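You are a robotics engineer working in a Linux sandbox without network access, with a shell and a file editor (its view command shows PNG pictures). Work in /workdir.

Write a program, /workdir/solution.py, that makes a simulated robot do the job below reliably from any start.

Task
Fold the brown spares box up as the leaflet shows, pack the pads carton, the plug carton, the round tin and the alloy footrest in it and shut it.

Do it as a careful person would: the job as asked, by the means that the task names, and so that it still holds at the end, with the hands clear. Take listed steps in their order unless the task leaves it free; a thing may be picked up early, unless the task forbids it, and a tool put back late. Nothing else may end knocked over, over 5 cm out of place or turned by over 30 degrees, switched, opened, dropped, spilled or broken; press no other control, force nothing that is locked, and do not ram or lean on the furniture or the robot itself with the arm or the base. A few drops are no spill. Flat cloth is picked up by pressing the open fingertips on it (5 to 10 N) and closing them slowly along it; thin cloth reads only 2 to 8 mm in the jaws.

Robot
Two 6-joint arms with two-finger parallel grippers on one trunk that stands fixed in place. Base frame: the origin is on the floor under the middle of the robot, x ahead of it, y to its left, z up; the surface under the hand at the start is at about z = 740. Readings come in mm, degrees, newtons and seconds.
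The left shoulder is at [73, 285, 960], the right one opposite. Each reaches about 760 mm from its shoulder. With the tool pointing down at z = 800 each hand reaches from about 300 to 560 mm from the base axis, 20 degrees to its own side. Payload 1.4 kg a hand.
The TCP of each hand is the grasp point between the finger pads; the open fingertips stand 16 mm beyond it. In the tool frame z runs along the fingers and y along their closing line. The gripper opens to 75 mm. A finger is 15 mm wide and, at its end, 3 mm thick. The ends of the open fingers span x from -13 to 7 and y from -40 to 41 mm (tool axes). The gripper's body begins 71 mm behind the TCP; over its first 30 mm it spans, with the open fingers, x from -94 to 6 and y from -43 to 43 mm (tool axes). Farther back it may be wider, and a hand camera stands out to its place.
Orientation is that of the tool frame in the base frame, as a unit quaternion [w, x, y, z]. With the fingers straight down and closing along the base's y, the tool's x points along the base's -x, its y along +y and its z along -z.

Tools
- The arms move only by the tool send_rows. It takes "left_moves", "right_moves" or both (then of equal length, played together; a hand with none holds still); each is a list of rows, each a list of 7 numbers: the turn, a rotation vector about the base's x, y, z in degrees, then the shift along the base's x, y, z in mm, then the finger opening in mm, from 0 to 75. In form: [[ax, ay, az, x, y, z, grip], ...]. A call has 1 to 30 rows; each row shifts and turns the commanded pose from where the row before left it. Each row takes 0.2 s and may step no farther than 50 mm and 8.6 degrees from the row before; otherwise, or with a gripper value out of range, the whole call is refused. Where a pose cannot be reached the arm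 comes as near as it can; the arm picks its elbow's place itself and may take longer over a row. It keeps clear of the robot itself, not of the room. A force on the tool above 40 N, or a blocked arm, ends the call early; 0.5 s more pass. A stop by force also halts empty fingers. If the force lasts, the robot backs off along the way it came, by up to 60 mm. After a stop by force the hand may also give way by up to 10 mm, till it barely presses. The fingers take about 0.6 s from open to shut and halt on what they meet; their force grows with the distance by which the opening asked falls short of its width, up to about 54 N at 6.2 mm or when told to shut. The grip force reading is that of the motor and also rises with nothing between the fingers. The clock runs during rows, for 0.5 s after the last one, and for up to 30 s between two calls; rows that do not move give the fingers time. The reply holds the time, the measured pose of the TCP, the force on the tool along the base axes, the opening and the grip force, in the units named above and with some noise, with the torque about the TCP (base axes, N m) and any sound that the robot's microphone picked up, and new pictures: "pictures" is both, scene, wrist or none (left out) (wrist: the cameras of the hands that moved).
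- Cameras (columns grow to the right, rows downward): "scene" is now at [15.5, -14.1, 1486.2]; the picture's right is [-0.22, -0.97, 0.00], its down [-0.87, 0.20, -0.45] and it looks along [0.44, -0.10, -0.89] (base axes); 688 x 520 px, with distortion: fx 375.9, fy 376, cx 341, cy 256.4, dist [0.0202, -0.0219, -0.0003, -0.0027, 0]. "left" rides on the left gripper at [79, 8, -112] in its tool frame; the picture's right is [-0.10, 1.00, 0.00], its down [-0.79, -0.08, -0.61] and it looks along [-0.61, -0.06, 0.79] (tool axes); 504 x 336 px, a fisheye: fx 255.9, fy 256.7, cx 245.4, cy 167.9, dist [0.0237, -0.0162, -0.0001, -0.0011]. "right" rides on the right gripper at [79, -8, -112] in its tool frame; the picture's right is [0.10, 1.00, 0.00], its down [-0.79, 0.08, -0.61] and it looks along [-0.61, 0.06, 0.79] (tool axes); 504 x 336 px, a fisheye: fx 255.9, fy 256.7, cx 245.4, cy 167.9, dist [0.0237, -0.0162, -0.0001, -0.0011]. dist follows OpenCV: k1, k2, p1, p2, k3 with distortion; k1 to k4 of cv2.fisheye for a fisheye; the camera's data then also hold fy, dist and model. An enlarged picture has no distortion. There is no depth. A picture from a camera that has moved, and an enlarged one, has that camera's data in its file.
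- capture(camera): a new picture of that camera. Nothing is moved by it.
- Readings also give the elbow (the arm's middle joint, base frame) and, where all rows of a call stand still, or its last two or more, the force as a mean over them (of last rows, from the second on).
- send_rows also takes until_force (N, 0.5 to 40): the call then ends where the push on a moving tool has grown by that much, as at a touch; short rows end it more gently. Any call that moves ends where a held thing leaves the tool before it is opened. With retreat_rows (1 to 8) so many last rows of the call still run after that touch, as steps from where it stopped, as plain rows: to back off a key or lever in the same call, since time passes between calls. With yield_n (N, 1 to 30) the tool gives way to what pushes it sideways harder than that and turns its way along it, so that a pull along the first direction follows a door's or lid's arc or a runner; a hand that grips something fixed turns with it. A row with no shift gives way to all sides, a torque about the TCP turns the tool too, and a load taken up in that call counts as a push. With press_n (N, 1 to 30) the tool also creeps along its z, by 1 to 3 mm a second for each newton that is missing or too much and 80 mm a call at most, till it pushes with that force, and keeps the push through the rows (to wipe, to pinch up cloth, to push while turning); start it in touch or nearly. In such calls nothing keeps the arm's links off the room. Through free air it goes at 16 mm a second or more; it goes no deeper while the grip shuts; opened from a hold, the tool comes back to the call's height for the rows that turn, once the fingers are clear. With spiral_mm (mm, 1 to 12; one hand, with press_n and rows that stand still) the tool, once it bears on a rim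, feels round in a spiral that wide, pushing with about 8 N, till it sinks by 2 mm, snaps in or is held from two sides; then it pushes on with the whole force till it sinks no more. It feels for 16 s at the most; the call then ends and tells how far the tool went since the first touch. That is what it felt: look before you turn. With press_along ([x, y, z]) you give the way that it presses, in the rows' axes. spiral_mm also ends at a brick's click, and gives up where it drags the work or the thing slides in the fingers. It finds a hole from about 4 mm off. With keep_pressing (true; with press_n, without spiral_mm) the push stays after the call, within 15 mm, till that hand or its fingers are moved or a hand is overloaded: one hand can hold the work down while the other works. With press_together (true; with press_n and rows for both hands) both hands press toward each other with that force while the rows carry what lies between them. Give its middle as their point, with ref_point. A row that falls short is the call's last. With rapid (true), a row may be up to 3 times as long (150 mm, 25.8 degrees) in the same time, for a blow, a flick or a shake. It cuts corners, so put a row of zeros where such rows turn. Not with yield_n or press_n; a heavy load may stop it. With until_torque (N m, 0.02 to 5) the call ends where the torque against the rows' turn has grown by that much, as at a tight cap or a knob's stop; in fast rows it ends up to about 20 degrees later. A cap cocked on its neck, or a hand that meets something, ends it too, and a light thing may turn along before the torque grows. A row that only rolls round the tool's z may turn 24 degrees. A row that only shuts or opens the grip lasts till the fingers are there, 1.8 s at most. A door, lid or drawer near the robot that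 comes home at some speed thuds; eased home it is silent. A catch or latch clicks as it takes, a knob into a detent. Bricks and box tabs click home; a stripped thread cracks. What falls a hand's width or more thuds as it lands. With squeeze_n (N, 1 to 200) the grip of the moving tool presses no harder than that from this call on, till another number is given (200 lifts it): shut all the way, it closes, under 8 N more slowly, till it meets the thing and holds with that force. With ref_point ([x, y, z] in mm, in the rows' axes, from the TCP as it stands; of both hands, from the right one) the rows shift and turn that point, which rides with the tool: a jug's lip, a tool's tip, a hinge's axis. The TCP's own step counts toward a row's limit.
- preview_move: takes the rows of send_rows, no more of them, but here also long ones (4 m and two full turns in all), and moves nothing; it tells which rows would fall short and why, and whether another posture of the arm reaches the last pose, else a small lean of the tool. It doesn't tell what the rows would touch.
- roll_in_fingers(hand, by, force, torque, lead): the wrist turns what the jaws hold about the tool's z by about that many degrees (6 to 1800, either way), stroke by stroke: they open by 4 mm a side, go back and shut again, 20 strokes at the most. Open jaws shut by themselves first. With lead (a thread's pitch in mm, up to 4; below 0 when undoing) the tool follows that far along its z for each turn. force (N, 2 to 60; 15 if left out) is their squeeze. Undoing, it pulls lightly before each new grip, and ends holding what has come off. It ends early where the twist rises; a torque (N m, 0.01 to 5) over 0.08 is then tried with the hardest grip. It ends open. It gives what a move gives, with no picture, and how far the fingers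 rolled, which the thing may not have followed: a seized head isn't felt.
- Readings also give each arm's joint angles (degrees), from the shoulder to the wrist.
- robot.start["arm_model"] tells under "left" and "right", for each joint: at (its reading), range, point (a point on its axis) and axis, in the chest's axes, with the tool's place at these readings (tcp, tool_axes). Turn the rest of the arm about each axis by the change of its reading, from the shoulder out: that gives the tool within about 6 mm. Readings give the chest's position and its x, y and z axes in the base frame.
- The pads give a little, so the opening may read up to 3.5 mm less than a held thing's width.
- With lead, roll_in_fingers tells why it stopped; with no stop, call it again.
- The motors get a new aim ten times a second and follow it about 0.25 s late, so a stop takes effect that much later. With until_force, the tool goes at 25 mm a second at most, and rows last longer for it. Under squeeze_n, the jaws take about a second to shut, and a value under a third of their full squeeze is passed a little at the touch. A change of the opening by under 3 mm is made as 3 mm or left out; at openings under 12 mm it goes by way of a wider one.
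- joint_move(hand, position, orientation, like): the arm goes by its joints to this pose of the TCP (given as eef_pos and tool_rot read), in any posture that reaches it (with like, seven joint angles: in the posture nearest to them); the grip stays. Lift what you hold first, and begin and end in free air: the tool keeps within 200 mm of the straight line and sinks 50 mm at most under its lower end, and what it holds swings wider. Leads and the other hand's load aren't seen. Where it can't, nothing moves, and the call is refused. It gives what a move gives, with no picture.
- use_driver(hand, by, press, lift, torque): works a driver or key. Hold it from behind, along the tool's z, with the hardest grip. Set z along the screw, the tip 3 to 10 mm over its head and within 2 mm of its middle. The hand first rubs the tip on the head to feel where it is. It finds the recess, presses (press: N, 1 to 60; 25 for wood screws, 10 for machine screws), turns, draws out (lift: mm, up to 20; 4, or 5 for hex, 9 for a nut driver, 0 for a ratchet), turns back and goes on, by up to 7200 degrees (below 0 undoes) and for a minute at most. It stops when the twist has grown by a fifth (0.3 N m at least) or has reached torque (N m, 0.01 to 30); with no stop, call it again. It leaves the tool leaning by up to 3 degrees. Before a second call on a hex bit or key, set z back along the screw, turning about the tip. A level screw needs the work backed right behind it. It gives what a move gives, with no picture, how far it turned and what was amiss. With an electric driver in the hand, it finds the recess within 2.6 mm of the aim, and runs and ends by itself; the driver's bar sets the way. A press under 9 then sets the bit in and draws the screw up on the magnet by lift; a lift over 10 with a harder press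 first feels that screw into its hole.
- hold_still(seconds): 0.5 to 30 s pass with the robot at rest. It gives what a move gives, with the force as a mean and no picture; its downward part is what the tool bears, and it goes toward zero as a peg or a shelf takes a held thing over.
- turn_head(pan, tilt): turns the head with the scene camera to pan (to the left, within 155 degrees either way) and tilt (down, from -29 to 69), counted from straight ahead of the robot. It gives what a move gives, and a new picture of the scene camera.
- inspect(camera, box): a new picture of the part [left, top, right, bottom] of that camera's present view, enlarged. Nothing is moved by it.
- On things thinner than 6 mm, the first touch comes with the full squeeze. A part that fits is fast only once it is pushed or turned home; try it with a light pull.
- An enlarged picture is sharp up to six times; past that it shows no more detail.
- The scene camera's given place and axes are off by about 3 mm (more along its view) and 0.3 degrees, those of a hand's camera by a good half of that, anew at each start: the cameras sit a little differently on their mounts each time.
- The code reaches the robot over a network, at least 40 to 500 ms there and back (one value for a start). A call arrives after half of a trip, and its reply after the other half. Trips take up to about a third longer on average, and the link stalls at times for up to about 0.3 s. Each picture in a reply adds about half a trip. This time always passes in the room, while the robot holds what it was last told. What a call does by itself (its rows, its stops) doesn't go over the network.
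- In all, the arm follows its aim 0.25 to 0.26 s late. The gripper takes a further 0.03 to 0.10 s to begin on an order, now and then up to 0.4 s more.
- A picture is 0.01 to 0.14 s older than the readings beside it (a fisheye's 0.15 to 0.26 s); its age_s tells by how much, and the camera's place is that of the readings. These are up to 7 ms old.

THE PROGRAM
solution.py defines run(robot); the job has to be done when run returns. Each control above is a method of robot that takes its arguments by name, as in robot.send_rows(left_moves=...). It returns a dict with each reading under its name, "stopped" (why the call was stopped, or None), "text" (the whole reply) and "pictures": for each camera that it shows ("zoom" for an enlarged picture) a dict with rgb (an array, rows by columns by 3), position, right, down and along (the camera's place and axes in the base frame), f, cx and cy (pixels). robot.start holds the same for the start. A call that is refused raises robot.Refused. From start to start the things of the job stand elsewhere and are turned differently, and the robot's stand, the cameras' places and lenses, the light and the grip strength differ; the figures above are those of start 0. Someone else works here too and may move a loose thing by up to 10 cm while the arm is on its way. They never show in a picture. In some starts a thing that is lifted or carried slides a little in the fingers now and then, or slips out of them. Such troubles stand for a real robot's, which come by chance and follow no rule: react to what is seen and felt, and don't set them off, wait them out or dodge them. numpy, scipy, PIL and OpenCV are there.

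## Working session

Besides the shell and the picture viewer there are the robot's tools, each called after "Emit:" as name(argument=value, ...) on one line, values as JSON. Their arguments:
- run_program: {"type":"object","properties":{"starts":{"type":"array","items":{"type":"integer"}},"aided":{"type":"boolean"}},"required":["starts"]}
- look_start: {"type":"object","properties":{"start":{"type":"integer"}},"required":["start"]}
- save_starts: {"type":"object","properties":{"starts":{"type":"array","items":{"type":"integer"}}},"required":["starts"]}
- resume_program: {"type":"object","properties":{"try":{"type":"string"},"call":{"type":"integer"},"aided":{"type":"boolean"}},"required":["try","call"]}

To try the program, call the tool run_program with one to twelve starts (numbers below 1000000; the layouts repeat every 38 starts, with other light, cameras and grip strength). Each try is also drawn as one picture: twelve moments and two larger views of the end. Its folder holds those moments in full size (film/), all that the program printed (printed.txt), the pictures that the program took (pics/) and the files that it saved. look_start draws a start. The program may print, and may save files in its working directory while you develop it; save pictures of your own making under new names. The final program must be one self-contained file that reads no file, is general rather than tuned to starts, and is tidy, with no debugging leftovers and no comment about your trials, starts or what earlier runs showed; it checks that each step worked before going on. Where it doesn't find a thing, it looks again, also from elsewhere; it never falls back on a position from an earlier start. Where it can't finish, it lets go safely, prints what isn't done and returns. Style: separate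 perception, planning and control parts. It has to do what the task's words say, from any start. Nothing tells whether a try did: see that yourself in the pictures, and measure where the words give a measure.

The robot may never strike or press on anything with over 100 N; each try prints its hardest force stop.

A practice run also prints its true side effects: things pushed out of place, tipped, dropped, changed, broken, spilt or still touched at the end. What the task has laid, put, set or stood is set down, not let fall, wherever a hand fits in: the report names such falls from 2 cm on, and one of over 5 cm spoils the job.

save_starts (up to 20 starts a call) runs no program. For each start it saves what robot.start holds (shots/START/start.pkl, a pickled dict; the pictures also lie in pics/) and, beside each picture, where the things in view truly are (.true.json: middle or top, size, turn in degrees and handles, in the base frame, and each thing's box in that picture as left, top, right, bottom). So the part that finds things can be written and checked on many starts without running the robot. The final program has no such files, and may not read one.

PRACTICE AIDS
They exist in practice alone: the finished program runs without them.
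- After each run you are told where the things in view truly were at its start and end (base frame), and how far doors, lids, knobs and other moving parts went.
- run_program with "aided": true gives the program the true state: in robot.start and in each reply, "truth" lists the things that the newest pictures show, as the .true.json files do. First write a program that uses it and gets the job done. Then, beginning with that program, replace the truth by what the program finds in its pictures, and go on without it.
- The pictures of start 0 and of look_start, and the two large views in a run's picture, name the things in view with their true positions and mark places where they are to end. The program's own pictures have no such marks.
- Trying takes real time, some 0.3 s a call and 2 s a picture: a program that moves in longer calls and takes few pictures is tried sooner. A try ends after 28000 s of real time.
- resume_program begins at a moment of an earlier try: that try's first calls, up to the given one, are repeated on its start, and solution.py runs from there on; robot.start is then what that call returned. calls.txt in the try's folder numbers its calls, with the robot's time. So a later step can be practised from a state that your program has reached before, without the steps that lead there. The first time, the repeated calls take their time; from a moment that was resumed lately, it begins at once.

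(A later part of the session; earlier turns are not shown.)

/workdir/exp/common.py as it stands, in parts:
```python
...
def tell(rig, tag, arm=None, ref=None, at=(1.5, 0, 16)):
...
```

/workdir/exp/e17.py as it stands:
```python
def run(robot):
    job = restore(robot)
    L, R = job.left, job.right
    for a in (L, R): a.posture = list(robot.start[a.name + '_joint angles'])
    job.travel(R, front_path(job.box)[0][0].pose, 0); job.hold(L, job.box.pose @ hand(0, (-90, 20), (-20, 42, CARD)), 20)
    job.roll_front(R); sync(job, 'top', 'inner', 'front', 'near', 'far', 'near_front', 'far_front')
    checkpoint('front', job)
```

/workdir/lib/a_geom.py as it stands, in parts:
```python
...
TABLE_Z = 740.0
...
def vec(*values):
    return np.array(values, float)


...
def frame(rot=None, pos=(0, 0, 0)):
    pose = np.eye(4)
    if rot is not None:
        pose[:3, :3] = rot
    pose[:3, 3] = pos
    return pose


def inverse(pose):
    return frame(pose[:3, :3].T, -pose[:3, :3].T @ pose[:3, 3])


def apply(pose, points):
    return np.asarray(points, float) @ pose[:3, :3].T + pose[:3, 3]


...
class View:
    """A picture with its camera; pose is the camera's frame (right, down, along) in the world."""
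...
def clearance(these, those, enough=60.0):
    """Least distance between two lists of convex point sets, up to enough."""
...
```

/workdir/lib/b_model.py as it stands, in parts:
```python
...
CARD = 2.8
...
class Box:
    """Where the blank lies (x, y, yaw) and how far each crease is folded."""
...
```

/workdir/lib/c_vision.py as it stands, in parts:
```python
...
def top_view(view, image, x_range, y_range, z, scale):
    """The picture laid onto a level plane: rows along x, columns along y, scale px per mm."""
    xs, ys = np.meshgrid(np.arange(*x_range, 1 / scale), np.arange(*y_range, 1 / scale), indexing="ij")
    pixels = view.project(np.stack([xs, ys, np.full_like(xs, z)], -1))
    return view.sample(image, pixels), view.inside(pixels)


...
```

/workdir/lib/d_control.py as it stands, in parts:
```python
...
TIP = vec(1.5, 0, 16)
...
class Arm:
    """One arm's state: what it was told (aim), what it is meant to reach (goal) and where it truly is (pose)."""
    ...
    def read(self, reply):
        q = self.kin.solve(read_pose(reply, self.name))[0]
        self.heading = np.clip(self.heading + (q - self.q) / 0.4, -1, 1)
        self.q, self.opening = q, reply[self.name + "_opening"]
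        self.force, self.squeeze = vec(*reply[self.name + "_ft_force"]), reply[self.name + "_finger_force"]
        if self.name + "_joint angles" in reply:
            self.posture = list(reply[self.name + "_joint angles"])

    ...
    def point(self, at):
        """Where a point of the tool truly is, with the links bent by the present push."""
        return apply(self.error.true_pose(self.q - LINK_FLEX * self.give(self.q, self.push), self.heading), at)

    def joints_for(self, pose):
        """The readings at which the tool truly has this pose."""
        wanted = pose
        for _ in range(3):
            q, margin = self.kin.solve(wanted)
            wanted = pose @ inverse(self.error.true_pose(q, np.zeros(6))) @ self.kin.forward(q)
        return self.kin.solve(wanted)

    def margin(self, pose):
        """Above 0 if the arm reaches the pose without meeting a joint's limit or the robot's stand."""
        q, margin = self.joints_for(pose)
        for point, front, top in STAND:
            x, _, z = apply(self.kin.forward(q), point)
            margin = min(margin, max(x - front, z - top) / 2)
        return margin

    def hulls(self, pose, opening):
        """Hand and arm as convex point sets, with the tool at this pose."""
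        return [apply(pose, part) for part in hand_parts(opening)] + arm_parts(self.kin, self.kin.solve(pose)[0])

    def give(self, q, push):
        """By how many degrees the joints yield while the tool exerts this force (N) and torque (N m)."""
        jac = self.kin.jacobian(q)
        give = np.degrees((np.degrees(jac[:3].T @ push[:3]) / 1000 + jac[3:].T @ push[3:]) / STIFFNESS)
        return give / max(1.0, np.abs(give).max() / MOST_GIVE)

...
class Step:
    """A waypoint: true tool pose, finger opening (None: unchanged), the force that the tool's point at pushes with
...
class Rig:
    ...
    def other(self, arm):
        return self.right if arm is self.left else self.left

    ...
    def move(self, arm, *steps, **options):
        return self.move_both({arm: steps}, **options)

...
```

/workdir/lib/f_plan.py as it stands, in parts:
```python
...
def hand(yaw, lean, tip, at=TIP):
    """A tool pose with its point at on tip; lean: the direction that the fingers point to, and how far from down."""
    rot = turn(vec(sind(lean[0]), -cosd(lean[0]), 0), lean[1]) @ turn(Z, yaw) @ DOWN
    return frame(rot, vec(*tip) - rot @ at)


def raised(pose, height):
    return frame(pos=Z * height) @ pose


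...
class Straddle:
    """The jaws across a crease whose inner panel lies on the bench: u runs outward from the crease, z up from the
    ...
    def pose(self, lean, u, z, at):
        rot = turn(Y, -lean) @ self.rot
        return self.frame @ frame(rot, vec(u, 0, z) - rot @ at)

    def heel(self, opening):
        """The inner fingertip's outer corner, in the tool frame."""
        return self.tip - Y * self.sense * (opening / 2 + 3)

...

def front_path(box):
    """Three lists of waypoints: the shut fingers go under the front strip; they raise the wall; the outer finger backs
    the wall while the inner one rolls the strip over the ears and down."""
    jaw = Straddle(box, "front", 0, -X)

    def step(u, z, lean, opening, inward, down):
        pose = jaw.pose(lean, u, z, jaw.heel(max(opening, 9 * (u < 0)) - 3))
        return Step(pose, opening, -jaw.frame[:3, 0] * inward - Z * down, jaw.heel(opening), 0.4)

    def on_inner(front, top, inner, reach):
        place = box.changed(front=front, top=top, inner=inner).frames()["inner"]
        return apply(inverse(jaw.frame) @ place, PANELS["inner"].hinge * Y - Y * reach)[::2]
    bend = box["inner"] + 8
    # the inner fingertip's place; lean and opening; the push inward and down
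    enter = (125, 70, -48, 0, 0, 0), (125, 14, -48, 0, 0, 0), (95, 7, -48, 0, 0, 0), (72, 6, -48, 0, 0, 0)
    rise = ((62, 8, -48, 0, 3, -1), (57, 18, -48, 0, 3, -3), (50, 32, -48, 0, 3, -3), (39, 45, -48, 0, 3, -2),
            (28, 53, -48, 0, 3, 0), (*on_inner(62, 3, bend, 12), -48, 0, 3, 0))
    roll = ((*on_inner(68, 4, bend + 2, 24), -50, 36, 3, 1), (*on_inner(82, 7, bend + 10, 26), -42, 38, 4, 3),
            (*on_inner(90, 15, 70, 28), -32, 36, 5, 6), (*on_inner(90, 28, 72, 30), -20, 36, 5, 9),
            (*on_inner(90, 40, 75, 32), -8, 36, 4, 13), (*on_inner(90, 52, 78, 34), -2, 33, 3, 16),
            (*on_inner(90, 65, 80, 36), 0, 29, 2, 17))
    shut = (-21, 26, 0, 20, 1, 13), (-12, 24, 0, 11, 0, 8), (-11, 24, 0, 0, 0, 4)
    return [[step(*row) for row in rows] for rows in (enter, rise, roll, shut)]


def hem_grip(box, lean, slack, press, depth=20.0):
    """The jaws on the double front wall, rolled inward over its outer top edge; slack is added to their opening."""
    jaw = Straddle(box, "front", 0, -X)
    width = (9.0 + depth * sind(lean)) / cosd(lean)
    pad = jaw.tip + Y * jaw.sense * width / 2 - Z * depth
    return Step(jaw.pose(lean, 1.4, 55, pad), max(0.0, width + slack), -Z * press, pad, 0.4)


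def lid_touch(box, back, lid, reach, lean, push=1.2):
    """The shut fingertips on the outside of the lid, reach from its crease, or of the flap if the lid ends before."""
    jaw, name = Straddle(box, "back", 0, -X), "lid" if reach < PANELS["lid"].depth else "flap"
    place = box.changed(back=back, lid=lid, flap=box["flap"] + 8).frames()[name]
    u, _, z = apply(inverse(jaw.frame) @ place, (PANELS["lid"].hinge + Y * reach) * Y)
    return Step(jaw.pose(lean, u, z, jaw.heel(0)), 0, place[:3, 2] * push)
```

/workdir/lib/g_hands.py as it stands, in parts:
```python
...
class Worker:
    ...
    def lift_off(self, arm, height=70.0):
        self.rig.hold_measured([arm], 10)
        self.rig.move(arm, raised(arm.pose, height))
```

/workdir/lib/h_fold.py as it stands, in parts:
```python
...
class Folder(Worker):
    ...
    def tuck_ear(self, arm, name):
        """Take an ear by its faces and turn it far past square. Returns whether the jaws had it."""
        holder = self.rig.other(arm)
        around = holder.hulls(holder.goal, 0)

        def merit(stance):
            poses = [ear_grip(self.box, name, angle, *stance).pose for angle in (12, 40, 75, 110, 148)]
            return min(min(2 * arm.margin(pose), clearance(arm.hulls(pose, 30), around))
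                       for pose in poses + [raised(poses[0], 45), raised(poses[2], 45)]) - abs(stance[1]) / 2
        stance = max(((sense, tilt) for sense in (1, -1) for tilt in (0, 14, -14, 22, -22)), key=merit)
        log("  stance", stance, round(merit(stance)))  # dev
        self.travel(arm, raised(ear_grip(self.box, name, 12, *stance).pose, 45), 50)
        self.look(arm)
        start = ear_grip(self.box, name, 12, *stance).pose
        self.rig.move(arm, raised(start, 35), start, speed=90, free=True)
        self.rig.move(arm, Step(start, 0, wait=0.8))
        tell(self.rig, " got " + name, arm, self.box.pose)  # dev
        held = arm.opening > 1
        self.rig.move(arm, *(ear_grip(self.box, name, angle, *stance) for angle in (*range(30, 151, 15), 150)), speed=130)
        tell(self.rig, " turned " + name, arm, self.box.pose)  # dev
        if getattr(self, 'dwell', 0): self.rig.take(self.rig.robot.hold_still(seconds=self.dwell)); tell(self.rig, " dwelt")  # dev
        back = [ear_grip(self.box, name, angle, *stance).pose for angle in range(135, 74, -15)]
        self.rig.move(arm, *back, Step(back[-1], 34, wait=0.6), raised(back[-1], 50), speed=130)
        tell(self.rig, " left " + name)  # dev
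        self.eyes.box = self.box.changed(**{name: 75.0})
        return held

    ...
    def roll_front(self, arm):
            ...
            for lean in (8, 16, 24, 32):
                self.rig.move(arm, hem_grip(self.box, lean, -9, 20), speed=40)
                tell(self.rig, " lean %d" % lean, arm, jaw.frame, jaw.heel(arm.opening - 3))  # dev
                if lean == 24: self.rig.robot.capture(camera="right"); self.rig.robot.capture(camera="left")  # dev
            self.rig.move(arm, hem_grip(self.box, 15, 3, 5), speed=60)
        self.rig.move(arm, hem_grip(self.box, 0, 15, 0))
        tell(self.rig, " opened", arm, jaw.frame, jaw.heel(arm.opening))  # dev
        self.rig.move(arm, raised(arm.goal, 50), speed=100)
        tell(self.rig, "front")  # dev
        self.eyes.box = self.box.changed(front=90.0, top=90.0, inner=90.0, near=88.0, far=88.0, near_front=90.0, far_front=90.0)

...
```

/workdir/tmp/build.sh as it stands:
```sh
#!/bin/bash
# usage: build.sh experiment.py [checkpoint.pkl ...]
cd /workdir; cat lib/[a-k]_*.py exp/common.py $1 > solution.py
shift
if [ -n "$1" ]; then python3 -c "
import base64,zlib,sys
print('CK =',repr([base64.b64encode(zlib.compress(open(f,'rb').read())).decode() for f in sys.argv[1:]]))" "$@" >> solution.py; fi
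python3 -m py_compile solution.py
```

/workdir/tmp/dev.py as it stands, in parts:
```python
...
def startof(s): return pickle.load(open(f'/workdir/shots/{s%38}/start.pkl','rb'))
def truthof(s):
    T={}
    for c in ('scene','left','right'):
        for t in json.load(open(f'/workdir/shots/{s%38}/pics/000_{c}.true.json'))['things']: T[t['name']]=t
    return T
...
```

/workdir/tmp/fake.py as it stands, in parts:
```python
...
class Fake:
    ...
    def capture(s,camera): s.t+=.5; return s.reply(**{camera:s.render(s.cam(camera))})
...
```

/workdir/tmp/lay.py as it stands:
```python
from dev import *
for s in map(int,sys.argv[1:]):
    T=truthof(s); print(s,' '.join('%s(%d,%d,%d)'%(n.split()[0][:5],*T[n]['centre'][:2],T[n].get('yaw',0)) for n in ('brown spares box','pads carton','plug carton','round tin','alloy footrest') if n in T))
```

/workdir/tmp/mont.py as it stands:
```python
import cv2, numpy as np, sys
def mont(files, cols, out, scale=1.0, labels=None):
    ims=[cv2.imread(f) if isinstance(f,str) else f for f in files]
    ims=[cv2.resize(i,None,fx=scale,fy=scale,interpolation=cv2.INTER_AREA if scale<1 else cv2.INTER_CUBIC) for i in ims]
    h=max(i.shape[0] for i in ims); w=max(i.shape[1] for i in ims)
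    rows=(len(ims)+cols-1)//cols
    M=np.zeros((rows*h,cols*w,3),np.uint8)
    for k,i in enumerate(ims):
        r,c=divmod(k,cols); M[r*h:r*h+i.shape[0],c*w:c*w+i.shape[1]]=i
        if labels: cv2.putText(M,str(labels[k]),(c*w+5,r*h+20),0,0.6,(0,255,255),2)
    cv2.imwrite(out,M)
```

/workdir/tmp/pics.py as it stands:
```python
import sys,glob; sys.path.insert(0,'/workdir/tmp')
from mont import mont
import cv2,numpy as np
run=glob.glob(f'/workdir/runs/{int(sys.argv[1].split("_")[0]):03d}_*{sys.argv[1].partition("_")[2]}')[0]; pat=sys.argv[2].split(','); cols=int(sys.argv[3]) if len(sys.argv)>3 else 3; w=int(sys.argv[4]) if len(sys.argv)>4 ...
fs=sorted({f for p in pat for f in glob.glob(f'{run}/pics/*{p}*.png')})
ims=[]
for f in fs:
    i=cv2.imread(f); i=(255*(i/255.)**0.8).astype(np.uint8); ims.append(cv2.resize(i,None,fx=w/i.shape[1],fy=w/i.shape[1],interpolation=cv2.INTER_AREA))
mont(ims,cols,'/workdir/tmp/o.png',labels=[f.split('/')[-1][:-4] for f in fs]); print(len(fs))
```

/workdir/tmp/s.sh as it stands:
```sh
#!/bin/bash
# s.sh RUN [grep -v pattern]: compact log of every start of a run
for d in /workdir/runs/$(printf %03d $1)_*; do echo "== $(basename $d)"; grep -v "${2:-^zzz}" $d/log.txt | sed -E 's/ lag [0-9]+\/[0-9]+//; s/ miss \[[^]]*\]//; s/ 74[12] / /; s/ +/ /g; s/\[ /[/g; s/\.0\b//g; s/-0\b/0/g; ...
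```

View /workdir/tmp/o.png

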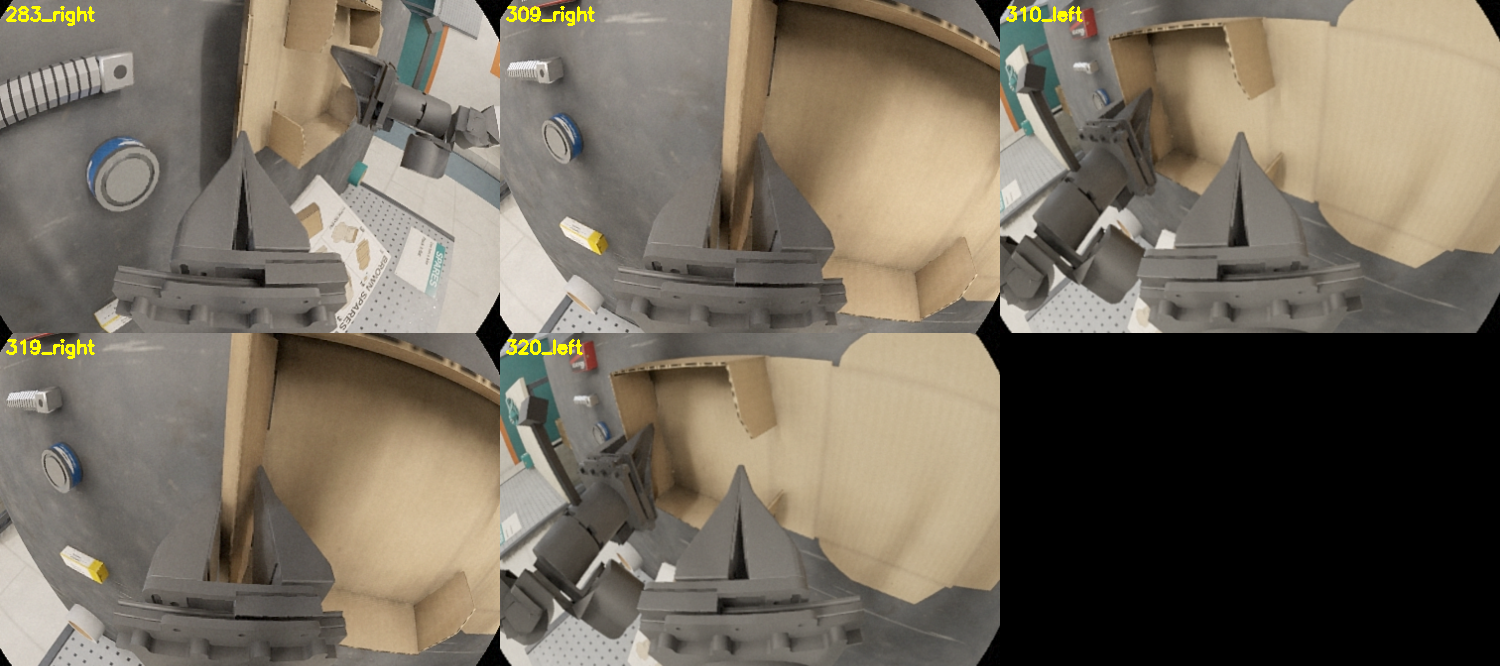

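```bash
cd /workdir && cat > tmp/t7.py <<'EOF'
import sys; sys.path.insert(0,'/workdir/tmp')
from dev import *
import itertools
st=startof(23); A=Arm('right',st); Lf=Arm('left',st)
np.set_printoptions(precision=1,suppress=True)
res=[]
for by in (5,40):
  b=Box(375,by,0.8,front=90,top=57,inner=122,near=88,far=88,near_front=90,far_front=90,near_back=79,far_back=79)
  for gx,tilt in itertools.product((-50,-25,0,25,50),(-20,0,20)):
    jaw=Straddle(b,'front',gx,-X,tilt)
    P=jaw.pose(0,-11,17,jaw.heel(9)); mr=A.margin(P)
    if mr<4: continue
    H=A.hulls(P,9)
    best=None
    for px,yaw,ld,lean in itertools.product((-70,-50,50,70),(-100,-75,-50,0,50),(-130,-90,-50,-10),(12,20,28)):
        if abs(px-gx)<40: continue
        Q=b.pose@hand(yaw,(ld,lean),(px,-80.6,59)); m=min(Lf.margin(Q),Lf.margin(raised(Q,40)))
        if m<4: continue
        c=clearance(Lf.hulls(Q,20),H,30)
        sc=min(c,22)-lean*0.5+min(m,10)*0.5
        if best is None or sc>best[0]: best=(round(sc,1),px,yaw,ld,lean,round(m),round(c))
    print(by,gx,tilt,round(mr),best,flush=True)
EOF
timeout 550 python3 tmp/t7.py
```

```text
5 -50 -20 24 (np.float64(-1.0), 70, 50, -10, 12, 13, 0)
5 -50 0 26 (np.float64(-1.0), 70, 50, -10, 12, 13, 0)
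5 -50 20 7 (np.float64(9.2), 70, 50, -90, 12, 8, 11)
5 -25 -20 19 (np.float64(-1.0), 70, 50, -10, 12, 13, 0)
5 -25 0 38 (np.float64(-1.0), 70, 50, -10, 12, 13, 0)
5 -25 20 19 (np.float64(-1.0), 70, 50, -10, 12, 13, 0)
5 0 -20 13 (np.float64(-1.0), 70, 50, -10, 12, 13, 0)
5 0 0 43 (np.float64(-1.0), 70, 50, -10, 12, 13, 0)
5 0 20 32 (np.float64(-1.0), 70, 50, -10, 12, 13, 0)
5 25 0 39 (np.float64(-1.0), 70, 50, -10, 12, 13, 0)
5 25 20 44 (np.float64(-1.0), 70, 50, -10, 12, 13, 0)
5 50 0 32 (np.float64(-1.0), -50, 50, -10, 12, 15, 0)
5 50 20 57 (np.float64(-1.0), -50, 50, -10, 12, 15, 0)
40 -50 -20 21 (np.float64(-1.0), 70, 50, -10, 12, 24, 0)
40 -50 0 26 (np.float64(-1.0), 70, 50, -10, 12, 24, 0)
40 -50 20 6 (np.float64(10.2), 70, 50, -90, 12, 17, 11)
40 -25 -20 15 (np.float64(-1.0), 70, 50, -10, 12, 24, 0)
40 -25 0 38 (np.float64(-1.0), 70, 50, -10, 12, 24, 0)
40 -25 20 19 (np.float64(-1.0), 70, 50, -10, 12, 24, 0)
40 0 -20 7 (np.float64(-1.0), 70, 50, -10, 12, 24, 0)
40 0 0 40 (np.float64(-1.0), 70, 50, -10, 12, 24, 0)
40 0 20 32 (np.float64(-1.0), 70, 50, -10, 12, 24, 0)
40 25 0 33 (np.float64(-1.0), 70, 50, -10, 12, 24, 0)
40 25 20 44 (np.float64(-1.0), 70, 50, -10, 12, 24, 0)
40 50 0 23 (np.float64(-1.0), -50, 50, -10, 12, 18, 0)
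40 50 20 57 (np.float64(-1.0), -50, 50, -10, 12, 18, 0)
```

```bash
cd /workdir && python3 - <<'EOF'
p='lib/f_plan.py'; s=open(p).read()
s=s.replace('''    the wall while the inner one rolls the strip over the ears and down."""
    jaw = Straddle(box, "front", 0, -X)
''','''    the wall while the inner one rolls the strip over the ears and down."""
    jaw = Straddle(box, "front", FRONT_GRIP, -X)
''')
s=s.replace('''def front_path(box):''','''FRONT_GRIP = -45.0
PALM = vec(-90, 0, -71)


def front_path(box):''')
s=s.replace("(-12, 24, 0, 11, 0, 8), (-11, 24, 0, 0, 0, 4)","(-11, 22, 0, 9, 0, 8)")
a=s.index('def hem_grip'); b=s.index('def lid_touch')
s=s[:a]+'''def hem_press(box, tip, rise, press, grip):
    """The jaws, their tip left in its place on the double wall, tipped along the wall till the palm is at this height."""
    reach = PALM - TIP
    level = np.degrees(np.arcsin((TABLE_Z + rise - tip[2]) / np.linalg.norm(reach)))
    rot = Straddle(box, "front", 0, -X, level - np.degrees(np.arctan(reach[2] / reach[0]))).pose(0, 0, 0, TIP)[:3, :3]
    return Step(frame(rot, tip - rot @ TIP), grip, -Z * press, PALM, 0.4)


'''+s[b:]
open(p,'w').write(s)

p='lib/h_fold.py'; s=open(p).read()
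a=s.index('        holder = self.rig.other(arm)\n        self.lift_off(holder)'); b=s.index('        tell(self.rig, "front")')
s=s[:a]+'''        tip = arm.point(TIP)
        for rise, press, grip in ((66, 0, 9), (58, 6, 9), (56, 14, 9), (55, 22, 9), (54, 28, 9), (54, 33, 9), (54, 33, 0), (54, 33, 9)):
            stop = self.rig.move(arm, hem_press(self.box, tip, rise, press, grip), speed=70)
            tell(self.rig, " palm %d z %.0f" % (press, arm.point(PALM)[2] - TABLE_Z), arm, jaw.frame, jaw.heel(arm.opening - 3))  # dev
            if press == 22: self.rig.robot.capture(camera="right"); self.rig.robot.capture(camera="left")  # dev
        self.rig.move(arm, hem_press(self.box, tip, 60, 0, 9), hem_press(self.box, tip, 66, 0, 30))
        tell(self.rig, " opened", arm, jaw.frame, jaw.heel(arm.opening))  # dev
        self.rig.move(arm, raised(arm.goal, 70), speed=100)
'''+s[b:]
open(p,'w').write(s)
EOF
sed -i 's/(-20, 42, CARD)/(-35, 42, CARD)/; s/^    checkpoint/    job.lift_off(L); checkpoint/' exp/e17.py; tmp/build.sh exp/e17.py runs/049_start23/ck_ears_229.pkl && python3 tmp/fake.py 23 && tail -15 /tmp/dry/log.txt | cut -c1-120;  python3 - <<'EOF'
import sys; sys.path.insert(0,'/workdir/tmp')
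from dev import *
st=startof(23); A=Arm('right',st); Lf=Arm('left',st)
b=Box(372,5,0.8,inner=47); hp=b.pose @ hand(0, (-90, 20), (-35, 42, CARD))
np.set_printoptions(precision=1,suppress=True)
print([round(A.margin(s.pose)) for l in front_path(b) for s in l])
print([round(clearance(A.hulls(s.pose,30),Lf.hulls(hp,0))) for l in front_path(b) for s in l])
s=hem_press(b,apply(b.pose,(-45,-83,18)),56,30,9); print(apply(inverse(b.pose)@s.pose,[PALM,TIP]),A.margin(s.pose),s.push,A.give(A.joints_for(s.pose)[0],s.push),clearance(A.hulls(s.pose,30),Lf.hulls(hp,0)))
EOF
```

```text
dry run ended: t 54 calls 34 pics 5
[29.8] squeezed r g 20.0 gF 5 tip [-22 -44 27] off [-1 1 1] rot [ 0 -0 -0] F [0 0 0] lag 0/0 |   
[31.2] squeezed r g 9.0 gF 5 tip [-12 -45 23] off [-1 -0 1] rot [ 0 -0 -0] F [0 0 0] lag 0/0 |   
[32.6] squeezed r g 9.0 gF 5 tip [-12 -45 23] off [-1 -0 1] rot [ 0 -0 -0] F [0 0 0] lag 0/0 |   
[34.8] palm 0 z 67 r g 9.0 gF 5 tip [-13 -44 24] off [-1 1 1] rot [ 0 -0 0] F [0 0 0] lag 0/0 |   
[36.2] palm 6 z 59 r g 9.0 gF 5 tip [-13 -44 24] off [-1 1 1] rot [ 0 -0 0] F [0 0 0] lag 0/0 |   
[37.6] palm 14 z 57 r g 9.0 gF 5 tip [-13 -44 24] off [-1 1 1] rot [ 0 -0 0] F [0 0 0] lag 0/0 |   
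[39.0] palm 22 z 56 r g 9.0 gF 5 tip [-13 -44 24] off [-1 1 1] rot [ 0 -0 0] F [0 0 0] lag 0/0 |   
[41.4] palm 28 z 55 r g 9.0 gF 5 tip [-13 -44 24] off [-1 1 1] rot [ 0 -0 0] F [0 0 0] lag 0/0 |   
[42.8] palm 33 z 55 r g 9.0 gF 5 tip [-13 -44 24] off [-1 1 1] rot [ 0 -0 0] F [0 0 0] lag 0/0 |   
[44.2] palm 33 z 55 r g 0.0 gF 5 tip [ -8 -44 24] off [-1 1 1] rot [ 0 -0 0] F [0 0 0] lag 0/0 |   
[45.6] palm 33 z 55 r g 9.0 gF 5 tip [-13 -44 24] off [-1 1 1] rot [ 0 -0 0] F [0 0 0] lag 0/0 |   
[48.8] opened r g 30.0 gF 5 tip [-24 -45 24] off [0 1 1] rot [ 0 -0 -0] F [0 0 0] lag 0/0 |   
[50.6] front |   
sync {}
CHECKPOINT front 262
[28, 28, 27, 27, 27, 27, 27, 28, 28, 28, 28, 28, 27, 27, 27, 27, 27, 27, 27]
[60, 60, 60, 60, 60, 60, 60, 60, 60, 60, 60, 60, 60, 60, 43, 25, 22, 24, 28]
[[ 75.4 -83.   56. ]
 [-45.  -83.   18. ]] 15.300410309532737 [ -0.   -0.  -30.   -0.    3.4   0. ] [ 0.   9.2  4.2 -2.4  0.2  0. ] 52.1802146447296
```

Emit:
resume_program(try="049_start23", call=229, aided=true)

```text
start 23: the program ran to its end; ended at 650 s after 37 calls; force stops 0; side effects: none; picture: runs/053_start23/film.png
truly, at the start (base frame, mm): brown spares box middle [452.0, 61.0, 741.0], turned -5.0 degrees; pads carton middle [259.0, -254.0, 750.0], turned 86.0 degrees; brown spares box inside top [452.0, 62.0, 743.0], turned -5.0 degrees; plug carton middle [587.0, -304.0, 750.0], turned -89.0 degrees; round tin middle [416.0, -264.0, 750.0], turned -146.0 degrees; alloy footrest middle [343.0, -297.0, 750.0], turned -91.0 degrees; brown spares box left front ear middle [325.0, -42.0, 741.0], turned to -0.0 degrees (shut 90.0, open 0.0); brown spares box left side middle [334.0, 70.0, 741.0], turned to 0.0 degrees (shut 90.0, open 0.0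); brown spares box front wall middle [443.0, -52.0, 741.0], turned to -0.0 degrees (shut 90.0, open 0.0); brown spares box wall top middle [440.0, -82.0, 741.0], turned to -0.0 degrees (shut 90.0, open 0.0); brown spares box left back ear middle [344.0, 182.0, 741.0], turned to 0.0 degrees (shut 90.0, open 0.0); brown spares box inner wall middle [438.0, -111.0, 741.0], turned to -0.0 degrees (shut 90.0, open 0.0); brown spares box back wall middle [461.0, 173.0, 741.0], turned to -0.0 degrees (shut 90.0, open 0.0); brown spares box right front ear middle [560.0, -61.0, 741.0], turned to -0.0 degrees (shut 90.0, open 0.0); brown spares box right side middle [570.0, 51.0, 741.0], turned to 0.0 degrees (shut 90.0, open 0.0); brown spares box left lid wing middle [363.0, 293.0, 741.0], turned to 0.0 degrees (shut 90.0, open 0.0)
truly, at the end (base frame, mm): brown spares box middle [382.0, 5.0, 742.0], turned 1.0 degrees; pads carton middle [259.0, -254.0, 750.0], turned 86.0 degrees; brown spares box inside top [382.0, 7.0, 743.0], turned 1.0 degrees; plug carton middle [587.0, -304.0, 750.0], turned -89.0 degrees; round tin middle [416.0, -264.0, 750.0], turned -146.0 degrees; alloy footrest middle [343.0, -297.0, 750.0], turned -91.0 degrees; brown spares box wall top middle [383.0, -78.0, 795.0], turned to 86.4 degrees (shut 90.0, open 0.0); brown spares box left front ear middle [321.0, -80.0, 768.0], turned to 89.6 degrees (shut 90.0, open 0.0); brown spares box inner wall middle [383.0, -75.0, 769.0], turned to 92.8 degrees (shut 90.0, open 0.0); brown spares box front wall middle [383.0, -82.0, 768.0], turned to 89.5 degrees (shut 90.0, open 0.0); brown spares box left back ear middle [317.0, 93.0, 768.0], turned to 79.2 degrees (shut 90.0, open 0.0); brown spares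 box left side middle [290.0, 3.0, 768.0], turned to 89.2 degrees (shut 90.0, open 0.0); brown spares box back wall middle [380.0, 118.0, 742.0], turned to -0.0 degrees (shut 90.0, open 0.0); brown spares box right back ear middle [443.0, 96.0, 768.0], turned to 78.0 degrees (shut 90.0, open 0.0); brown spares box right side middle [474.0, 7.0, 768.0], turned to 89.2 degrees (shut 90.0, open 0.0); brown spares box lid middle [377.0, 226.0, 741.0], turned to 0.0 degrees (shut 90.0, open 0.0)
truly, parts that move: brown spares box left front ear turns from 90 (shut) to 0 (open) degrees: -0 at the start, -0 to 93.6 on the way, 89.6 at the end; brown spares box left side turns from 90 (shut) to 0 (open) degrees: 0 at the start, 0 to 89.2 on the way, 89.2 at the end; brown spares box front wall turns from 90 (shut) to 0 (open) degrees: -0 at the start, -0 to 91.1 on the way, 89.5 at the end; brown spares box wall top turns from 90 (shut) to 0 (open) degrees: -0 at the start, -0 to 88.4 on the way, 86.4 at the end; brown spares box left back ear turns from 90 (shut) to 0 (open) degrees: 0 at the start, 0 to 79.3 on the way, 79.2 at the end; brown spares box inner wall turns from 90 (shut) to 0 (open) degrees: -0 at the start, -0 to 121.8 on the way, 92.8 at the end; brown spares box back wall turns from 90 (shut) to 0 (open) degrees: -0 at the start, -0 to 0.2 on the way, -0 at the end; brown spares box right front ear turns from 90 (shut) to 0 (open) degrees: -0 at the start, -0 to 92.8 on the way, 89.6 at the end
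```

```bash
cd /workdir; tmp/s.sh 53; python3 tmp/pics.py 53 left,right 3 500
```

```text
== 053_start23
restored 229 581.4 581.4
[592.2] hold l g 0 gF 43 tip [-40 41 2] off [-5 -1 -1] rot [-2 2 0] F [-1 5 22] | (380 4 1 0) near_back=79 near=82 inner=46 far_back=78 near_front=79 far=82 far_front=76 
 look r True n 117 sup 0.89 box 373 5 0.8 
[601.4] x[0 0 0] r g 0 gF 45 tip [23 -45 66] off [-1 0 0] rot [-1 0 0] F [-2 -2 -3] | inner=48 top=3 near_front=83 front=63 near=80 far_front=82 far=78 
[603] x[0 0 0] r g 35.9 gF 0 tip [7 -44 79] off [-2 1 1] rot [0 0 0] F [1 -2 5] | top=4 inner=60 front=66 
[604.7] x[0 0 0] r g 38.9 gF 0 tip [-20 -44 76] off [-5 1 1] rot [0 0 1] F [-1 -1 -2] | top=6 near_front=87 inner=70 front=80 near=79 far_front=87 
[606.5] x[1 0 1] r g 36.1 gF 2 tip [-32 -44 68] off [-3 1 3] rot [0 0 0] F [-3 -4 5] | near_front=90 inner=74 front=90 far_front=91 
[608.4] x[1 0 0] r g 35.9 gF 0 tip [-35 -44 60] off [-2 1 4] rot [0 1 0] F [-4 -7 11] | near_front=94 top=8 inner=82 front=91 far_front=93 
[610.2] x[0 0 -2] r g 35.7 gF 0 tip [-35 -44 55] off [-1 1 7] rot [0 1 0] F [-1 -7 19] | top=9 inner=89 far=79 
[611.9] x[-1 1 -6] r g 35.7 gF 0 tip [-34 -44 50] off [0 1 3] rot [0 1 0] F [1 -7 20] | near_front=92 inner=98 near=80 far_front=91 far=80 
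[613.5] x[-2 1 -7] r g 33.2 gF 2 tip [-36 -45 42] off [-4 0 5] rot [0 1 0] F [-1 -6 25] | top=14 inner=103 near=82 far=82 
[615.1] x[-1 1 -8] r g 33.2 gF 2 tip [-36 -45 38] off [-3 0 0] rot [0 1 0] F [1 -3 22] | top=18 inner=106 near=83 far=83 
[616.7] x[-1 1 -7] r g 30.9 gF 18 tip [-33 -45 32] off [-4 0 3] rot [0 1 0] F [0 -3 25] | inner=112 top=21 near=84 far=84 
[618.4] x[0 1 -8] r g 30 gF 6 tip [-31 -46 24] off [-3 -1 -5] rot [0 1 0] F [2 0 20] | inner=114 top=30 near=85 far=85 
[621.4] squeezed r g 19.9 gF 1 tip [-21 -47 9] off [0 0 0] rot [0 0 0] F [0 0 1] | near_front=90 inner=121 top=45 near=87 far_front=90 far=87 STOP row 5 (right hand): the held thing left the tool 
[623] squeezed r g 9 gF 12 tip [-9 -47 9] off [2 -2 -13] rot [-1 1 0] F [6 6 -1] | top=57 
[624.5] squeezed r g 9.7 gF 5 tip [-10 -48 9] off [2 -3 -13] rot [-1 1 0] F [6 5 0]
[626.8] palm 0 z 65 r g 9.4 gF 4 tip [-10 -48 9] off [1 -1 -1] rot [-1 0 0] F [-11 -6 1] | inner=120 top=60 
[628.4] palm 6 z 65 r g 9.4 gF 4 tip [-8 -47 15] off [3 0 4] rot [-2 0 1] F [-10 -3 11] | (382 3 2 0) 
[629.9] palm 14 z 65 r g 9.4 gF 5 tip [-8 -49 15] off [2 -2 4] rot [-2 0 1] F [-6 -2 19] | inner=112 top=67 
[631.5] palm 22 z 65 r g 9.7 gF 5 tip [-8 -50 14] off [3 -3 4] rot [-2 0 1] F [-6 -2 26] | inner=100 top=80 near=89 far=89 
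[634.5] palm 28 z 59 r g 9.7 gF 5 tip [-6 -54 10] off [4 -7 -1] rot [-2 1 1] F [-5 0 31] | inner=97 top=83 
[636] palm 33 z 61 r g 9.7 gF 6 tip [-8 -49 18] off [0 0 0] rot [0 0 0] F [-1 -1 5] | inner=92 top=88 STOP row 3 (right hand): blocked 
[638.8] palm 33 z 62 r g 8.8 gF 58 tip [-8 -49 18] off [0 0 0] rot [0 0 0] F [0 -1 5] | STOP row 10 (right hand): blocked 
[641.7] palm 33 z 61 r g 8.8 gF 58 tip [-8 -49 18] off [0 0 0] rot [0 0 0] F [-2 -1 5] | STOP row 10 (right hand): blocked (hand on something outside) 
[643.7] opened r g 29.6 gF 0 tip [-21 -47 7] off [1 0 -3] rot [0 0 0] F [7 2 1] | (382 5 1 0) front=90 top=86 
[645.7] front
sync {'top': 86, 'inner': 93, 'front': 90, 'near': 89, 'far': 89, 'near_front': 90}
CHECKPOINT front 266
3
```

View /workdir/tmp/o.png

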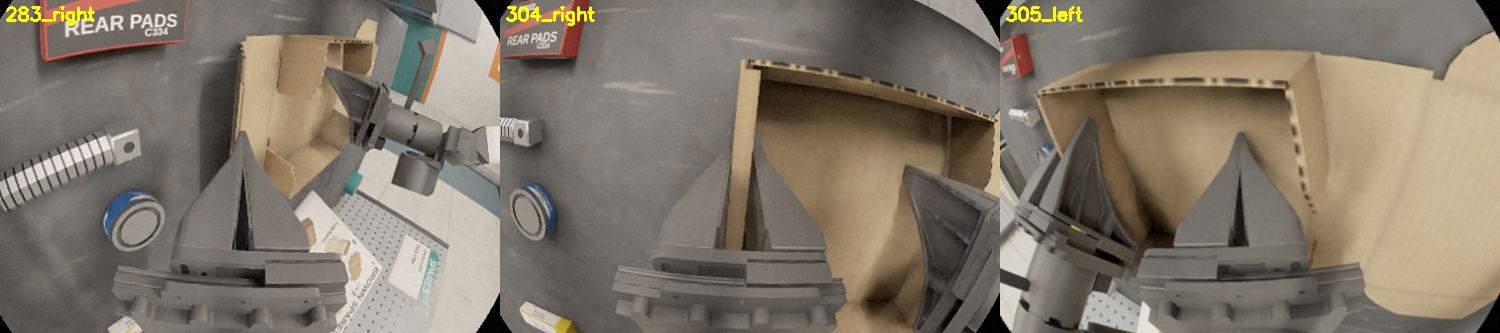

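```bash
cd /workdir && cat runs/053_start23/stops.txt | cut -c1-400 | head -70; grep -i -l "click" runs/053_start23/* ; tail -14 runs/053_start23/calls.txt | cut -c1-250
```

```text
 squeezed
t: 621.4
left_eef_pos: [340.7, 53.7, 759.3]
left_tool_rot: [-0.049, -0.035, 0.977, -0.206]
left_ft_force: [-0.8, 3.3, 22.7]
left_still pressing with: 20
left_moment: [0.03, -0.39, 0.03]
left_opening: 0.0
left_finger_force: 43.7
left_joint angles: [27.6, 41.3, 0.0, 107.7, 23.7, 66.5, 33.2]
left_elbow: [232.2, 210.0, 1158.1]
right_eef_pos: [332.8, -68.6, 766.1]
right_tool_rot: [0.008, -0.008, 1.0, -0.001]
right_ft_force: [0.3, -0.5, 0.9]
right_moment: [0.01, 0.01, -0.03]
right_opening: 19.9
right_finger_force: 1.1
right_joint angles: [36.5, 40.3, 0.0, 101.2, 37.8, 90.6, 35.6]
right_elbow: [212.9, -187.0, 1161.0]
right joints allow a turn about the tool's z of: [80.0, -160.0]
chest position: [-0.2, 0.1, 960.1]
chest axes: [[1.0, 0.0, 0.0003], [0.0, 1.0, -0.0001], [-0.0003, 0.0001, 1.0]]
head pan, tilt: [12.0, 61.9]
stops so far: 1
stopped in row 5 (right hand): the held thing left the tool; the commanded pose is now the measured one
 palm 33 z 61
t: 636.0
left_eef_pos: [342.1, 50.5, 762.1]
left_tool_rot: [-0.048, -0.038, 0.975, -0.215]
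left_ft_force: [0.6, -0.2, 2.3]
left_moment: [0.09, -0.12, 0.02]
left_opening: 0.0
left_finger_force: 43.4
left_joint angles: [27.6, 41.1, 0.0, 107.7, 23.3, 65.8, 33.8]
left_elbow: [230.9, 210.2, 1158.9]
right_eef_pos: [334.7, -77.4, 774.0]
right_tool_rot: [-0.196, -0.026, 0.98, -0.021]
right_ft_force: [-1.2, -1.4, 4.8]
right_moment: [0.24, -1.4, -0.03]
right_opening: 9.7
right_finger_force: 5.5
right_joint angles: [31.6, 59.3, 0.0, 71.7, 70.0, 80.9, 26.9]
right_elbow: [270.0, -170.9, 1094.9]
right joints allow a turn about the tool's z of: [90.0, -150.0]
chest position: [-0.1, 0.2, 960.1]
chest axes: [[1.0, 0.0, 0.0002], [0.0, 1.0, 0.0], [-0.0002, 0.0, 1.0]]
head pan, tilt: [12.0, 61.9]
stops so far: 2
stopped in row 3 (right hand): the arm was blocked; the commanded pose is now the measured one
 palm 33 z 62
t: 638.8
left_eef_pos: [342.2, 50.2, 762.6]
left_tool_rot: [-0.049, -0.038, 0.974, -0.216]
left_ft_force: [-0.4, 0.4, 1.2]
left_moment: [0.14, -0.07, -0.03]
left_opening: 0.0
left_finger_force: 43.9
left_joint angles: [27.5, 41.1, 0.0, 107.6, 23.3, 65.6, 33.8]
left_elbow: [231.0, 211.2, 1159.1]
right_eef_pos: [334.9, -77.4, 774.2]
right_tool_rot: [-0.197, -0.027, 0.98, -0.02]
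right_ft_force: [-0.2, -1.2, 5.2]
right_moment: [0.41, -1.42, -0.08]
right_opening: 8.8
right_finger_force: 58.4
right_joint angles: [31.6, 59.4, 0.0, 71.5, 70.1, 80.9, 26.7]
right_elbow: [271.0, -171.0, 1093.9]
right joints allow a turn about the tool's z of: [90.0, -150.0]
chest position: [-0.1, 0.2, 960.1]
chest axes: [[1.0, 0.0, 0.0002], [0.0, 1.0, 0.0], [-0.0002, 0.0, 1.0]]
253 628.4 s send_rows
254 629.9 s send_rows
255 631.5 s send_rows
256 632.0 s capture
257 632.7 s capture
258 634.5 s send_rows
259 636.0 s send_rows
260 638.8 s send_rows
261 641.7 s send_rows
262 643.7 s send_rows
263 645.7 s send_rows
264 646.2 s capture
265 647.7 s joint_move
266 649.4 s send_rowsgrep: runs/053_start23/film: Is a directory
grep: runs/053_start23/pics: Is a directory
```

```bash
cd /workdir && python3 tmp/lay.py $(seq 0 37); python3 - <<'EOF'
import sys; sys.path.insert(0,'/workdir/tmp')
from dev import *
T=truthof(23)
for n in ('pads carton','plug carton','round tin','alloy footrest'): print(T[n])
print([k for k in T if not k.startswith('brown')])
import collections
sz=collections.Counter()
for s in range(38):
    T=truthof(s)
    for n in ('pads carton','plug carton','round tin','alloy footrest','brown spares box inside'):
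        if n in T: sz[(n,tuple(T[n].get('size',())))]+=1
print(sz)
EOF
```

```text
0 brown(319,23,41) pads(398,-225,61) plug(610,-132,32) round(360,-388,-67) alloy(300,-242,-61)
1 brown(373,203,-22) pads(283,-154,-109) plug(363,-99,102) round(488,-113,-23) alloy(423,-63,-99)
2 brown(412,230,-13) pads(392,-27,-28) plug(526,-2,-23) round(454,-194,-25) alloy(276,-83,-11)
3 brown(324,182,18) pads(223,-91,-31) plug(388,-351,80) round(346,-237,-93) alloy(509,-5,-169)
4 brown(346,110,-25) pads(343,-184,161) plug(558,-130,-170) round(515,-6,-16) alloy(537,-243,29)
5 brown(340,229,14) pads(372,-17,-172) plug(533,-28,40) round(299,-187,71) alloy(430,-141,-157)
6 brown(416,288,-9) pads(436,-318,160) plug(566,-28,-151) round(412,-1,22) alloy(353,-105,-134)
7 brown(436,144,-5) pads(523,-240,156) plug(558,-116,81) round(422,-156,-177) alloy(232,-233,-169)
8 brown(427,103,21) pads(289,-179,-115) plug(566,-128,56) round(393,-246,15) alloy(507,-328,23)
9 brown(323,225,34) pads(515,-135,49) plug(357,-74,-63) round(190,-83,75) alloy(267,-331,43)
10 brown(410,248,-25) pads(390,-143,155) plug(361,-229,-12) round(611,-45,123) alloy(481,-48,-173)
11 brown(463,238,21) pads(438,-195,180) plug(588,-53,-23) round(432,-44,-45) alloy(694,-62,122)
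12 brown(294,140,7) pads(371,-294,-49) plug(308,-140,78) round(384,-160,-23) alloy(477,-71,111)
13 brown(438,184,-14) pads(307,-111,123) plug(564,-222,-158) round(372,-429,95) alloy(472,-161,-8)
14 brown(307,89,-30) pads(472,-78,4) plug(562,-166,111) round(473,-200,160) alloy(296,-133,42)
15 brown(415,91,-2) pads(313,-242,144) plug(372,-407,125) round(613,-305,-178) alloy(423,-274,144)
16 brown(469,212,5) pads(285,-79,-34) plug(634,-196,-10) round(455,-282,109) alloy(468,-126,28)
17 brown(477,208,-29) pads(471,-54,-72) plug(433,-215,-10) round(339,-184,-19) alloy(565,-193,-24)
18 brown(476,362,-23) pads(342,64,-126) plug(466,32,133) round(312,-128,110) alloy(500,-83,-22)
19 brown(322,78,16) pads(498,-246,146) plug(496,-152,142) round(237,-187,63) alloy(344,-290,-93)
20 brown(378,139,-19) pads(538,-170,41) plug(415,-238,-10) round(310,-258,-82) alloy(254,-166,-84)
21 brown(427,180,-3) pads(227,-84,-137) plug(406,-86,154) round(430,-205,-76) alloy(304,-225,-31)
22 brown(392,269,14) pads(305,60,-10) plug(460,-74,55) round(403,-222,160) alloy(323,-69,139)
23 brown(452,61,-5) pads(259,-254,86) plug(587,-304,-89) round(416,-264,-146) alloy(343,-297,-91)
24 brown(375,233,8) pads(489,-15,-113) plug(653,35,-157) round(514,-170,168) alloy(355,-126,119)
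25 brown(434,279,31) pads(262,-65,101) plug(549,-154,-127) round(373,-164,73) alloy(359,12,-139)
26 brown(465,201,-15) pads(439,-283,-113) plug(621,-120,-117) round(460,-85,89) alloy(375,-131,131)
27 brown(326,328,1) pads(409,-42,-91) plug(567,-65,-11) round(260,-183,100) alloy(413,-240,50)
28 brown(264,195,-35) pads(368,-101,-39) plug(370,-209,-57) round(284,-224,143) alloy(498,-225,60)
29 brown(438,161,-4) pads(418,-280,-76) plug(616,-212,-139) round(504,-158,74) alloy(291,-259,166)
30 brown(495,243,13) pads(367,-264,-161) plug(490,-50,-165) round(212,-34,155) alloy(390,-15,122)
31 brown(432,77,-3) pads(396,-259,18) plug(460,-370,-86) round(233,-145,157) alloy(436,-174,-15)
32 brown(340,174,9) pads(308,-100,-77) plug(458,-115,90) round(401,-280,-40) alloy(251,-232,-85)
33 brown(506,111,12) pads(592,-162,-14) plug(516,-243,-22) round(399,-136,-126) alloy(670,-284,-36)
34 brown(379,114,-33) pads(371,-254,156) plug(495,-155,-21) round(498,-344,-47) alloy(317,-137,-165)
35 brown(431,122,14) pads(466,-210,160) plug(563,-105,70) round(528,-387,-56) alloy(329,-354,-101)
36 brown(365,196,-33) pads(502,-96,-180) plug(351,-197,45) round(512,-172,93) alloy(618,22,-85)
37 brown(394,43,27) pads(384,-244,-137) plug(500,-421,92) round(630,-289,-161) alloy(562,-205,26)
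{'name': 'pads carton', 'centre': [259.0, -254.0, 750.0], 'size': [82.0, 48.0, 21.0], 'yaw': 86.0, 'tilt': 0, 'foot_top_z': [740.0, 761.0], 'box': [257, -6, 328, 41]}
{'name': 'plug carton', 'centre': [587.0, -304.0, 750.0], 'size': [85.0, 26.0, 20.0], 'yaw': -89.0, 'tilt': 0, 'foot_top_z': [740.0, 760.0], 'box': [212, 186, 257, 203]}
{'name': 'round tin', 'centre': [416.0, -264.0, 750.0], 'size': [48.0, 48.0, 20.0], 'yaw': -146.0, 'tilt': 0, 'foot_top_z': [740.0, 760.0], 'box': [252, 99, 285, 133]}
{'name': 'alloy footrest', 'centre': [343.0, -297.0, 750.0], 'size': [96.0, 20.0, 20.0], 'yaw': -91.0, 'tilt': 0, 'foot_top_z': [740.0, 760.0], 'box': [218, 59, 287, 82]}
['pads carton', 'plug carton', 'round tin', 'alloy footrest']
Counter({('pads carton', (82.0, 48.0, 21.0)): 38, ('plug carton', (85.0, 26.0, 20.0)): 38, ('round tin', (48.0, 48.0, 20.0)): 38, ('alloy footrest', (96.0, 20.0, 20.0)): 38, ('brown spares box inside', (156.0, 136.0)): 38})
```

```bash
cd /workdir && python3 - <<'EOF'
import sys; sys.path.insert(0,'/workdir/tmp')
from dev import *
ims=[];lab=[]
for s in range(0,38,2):
    v=View(startof(s)['pictures']['scene'])
    im,ok=top_view(v,v.rgb,(120,860),(-520,560),750,0.36)
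    im=(im*ok[...,None])[::-1,::-1,::-1]
    ims.append(np.ascontiguousarray(im)); lab.append(str(s))
mont(ims,4,'/workdir/tmp/o.png',labels=lab)
EOF
```

```text
(no output)
```

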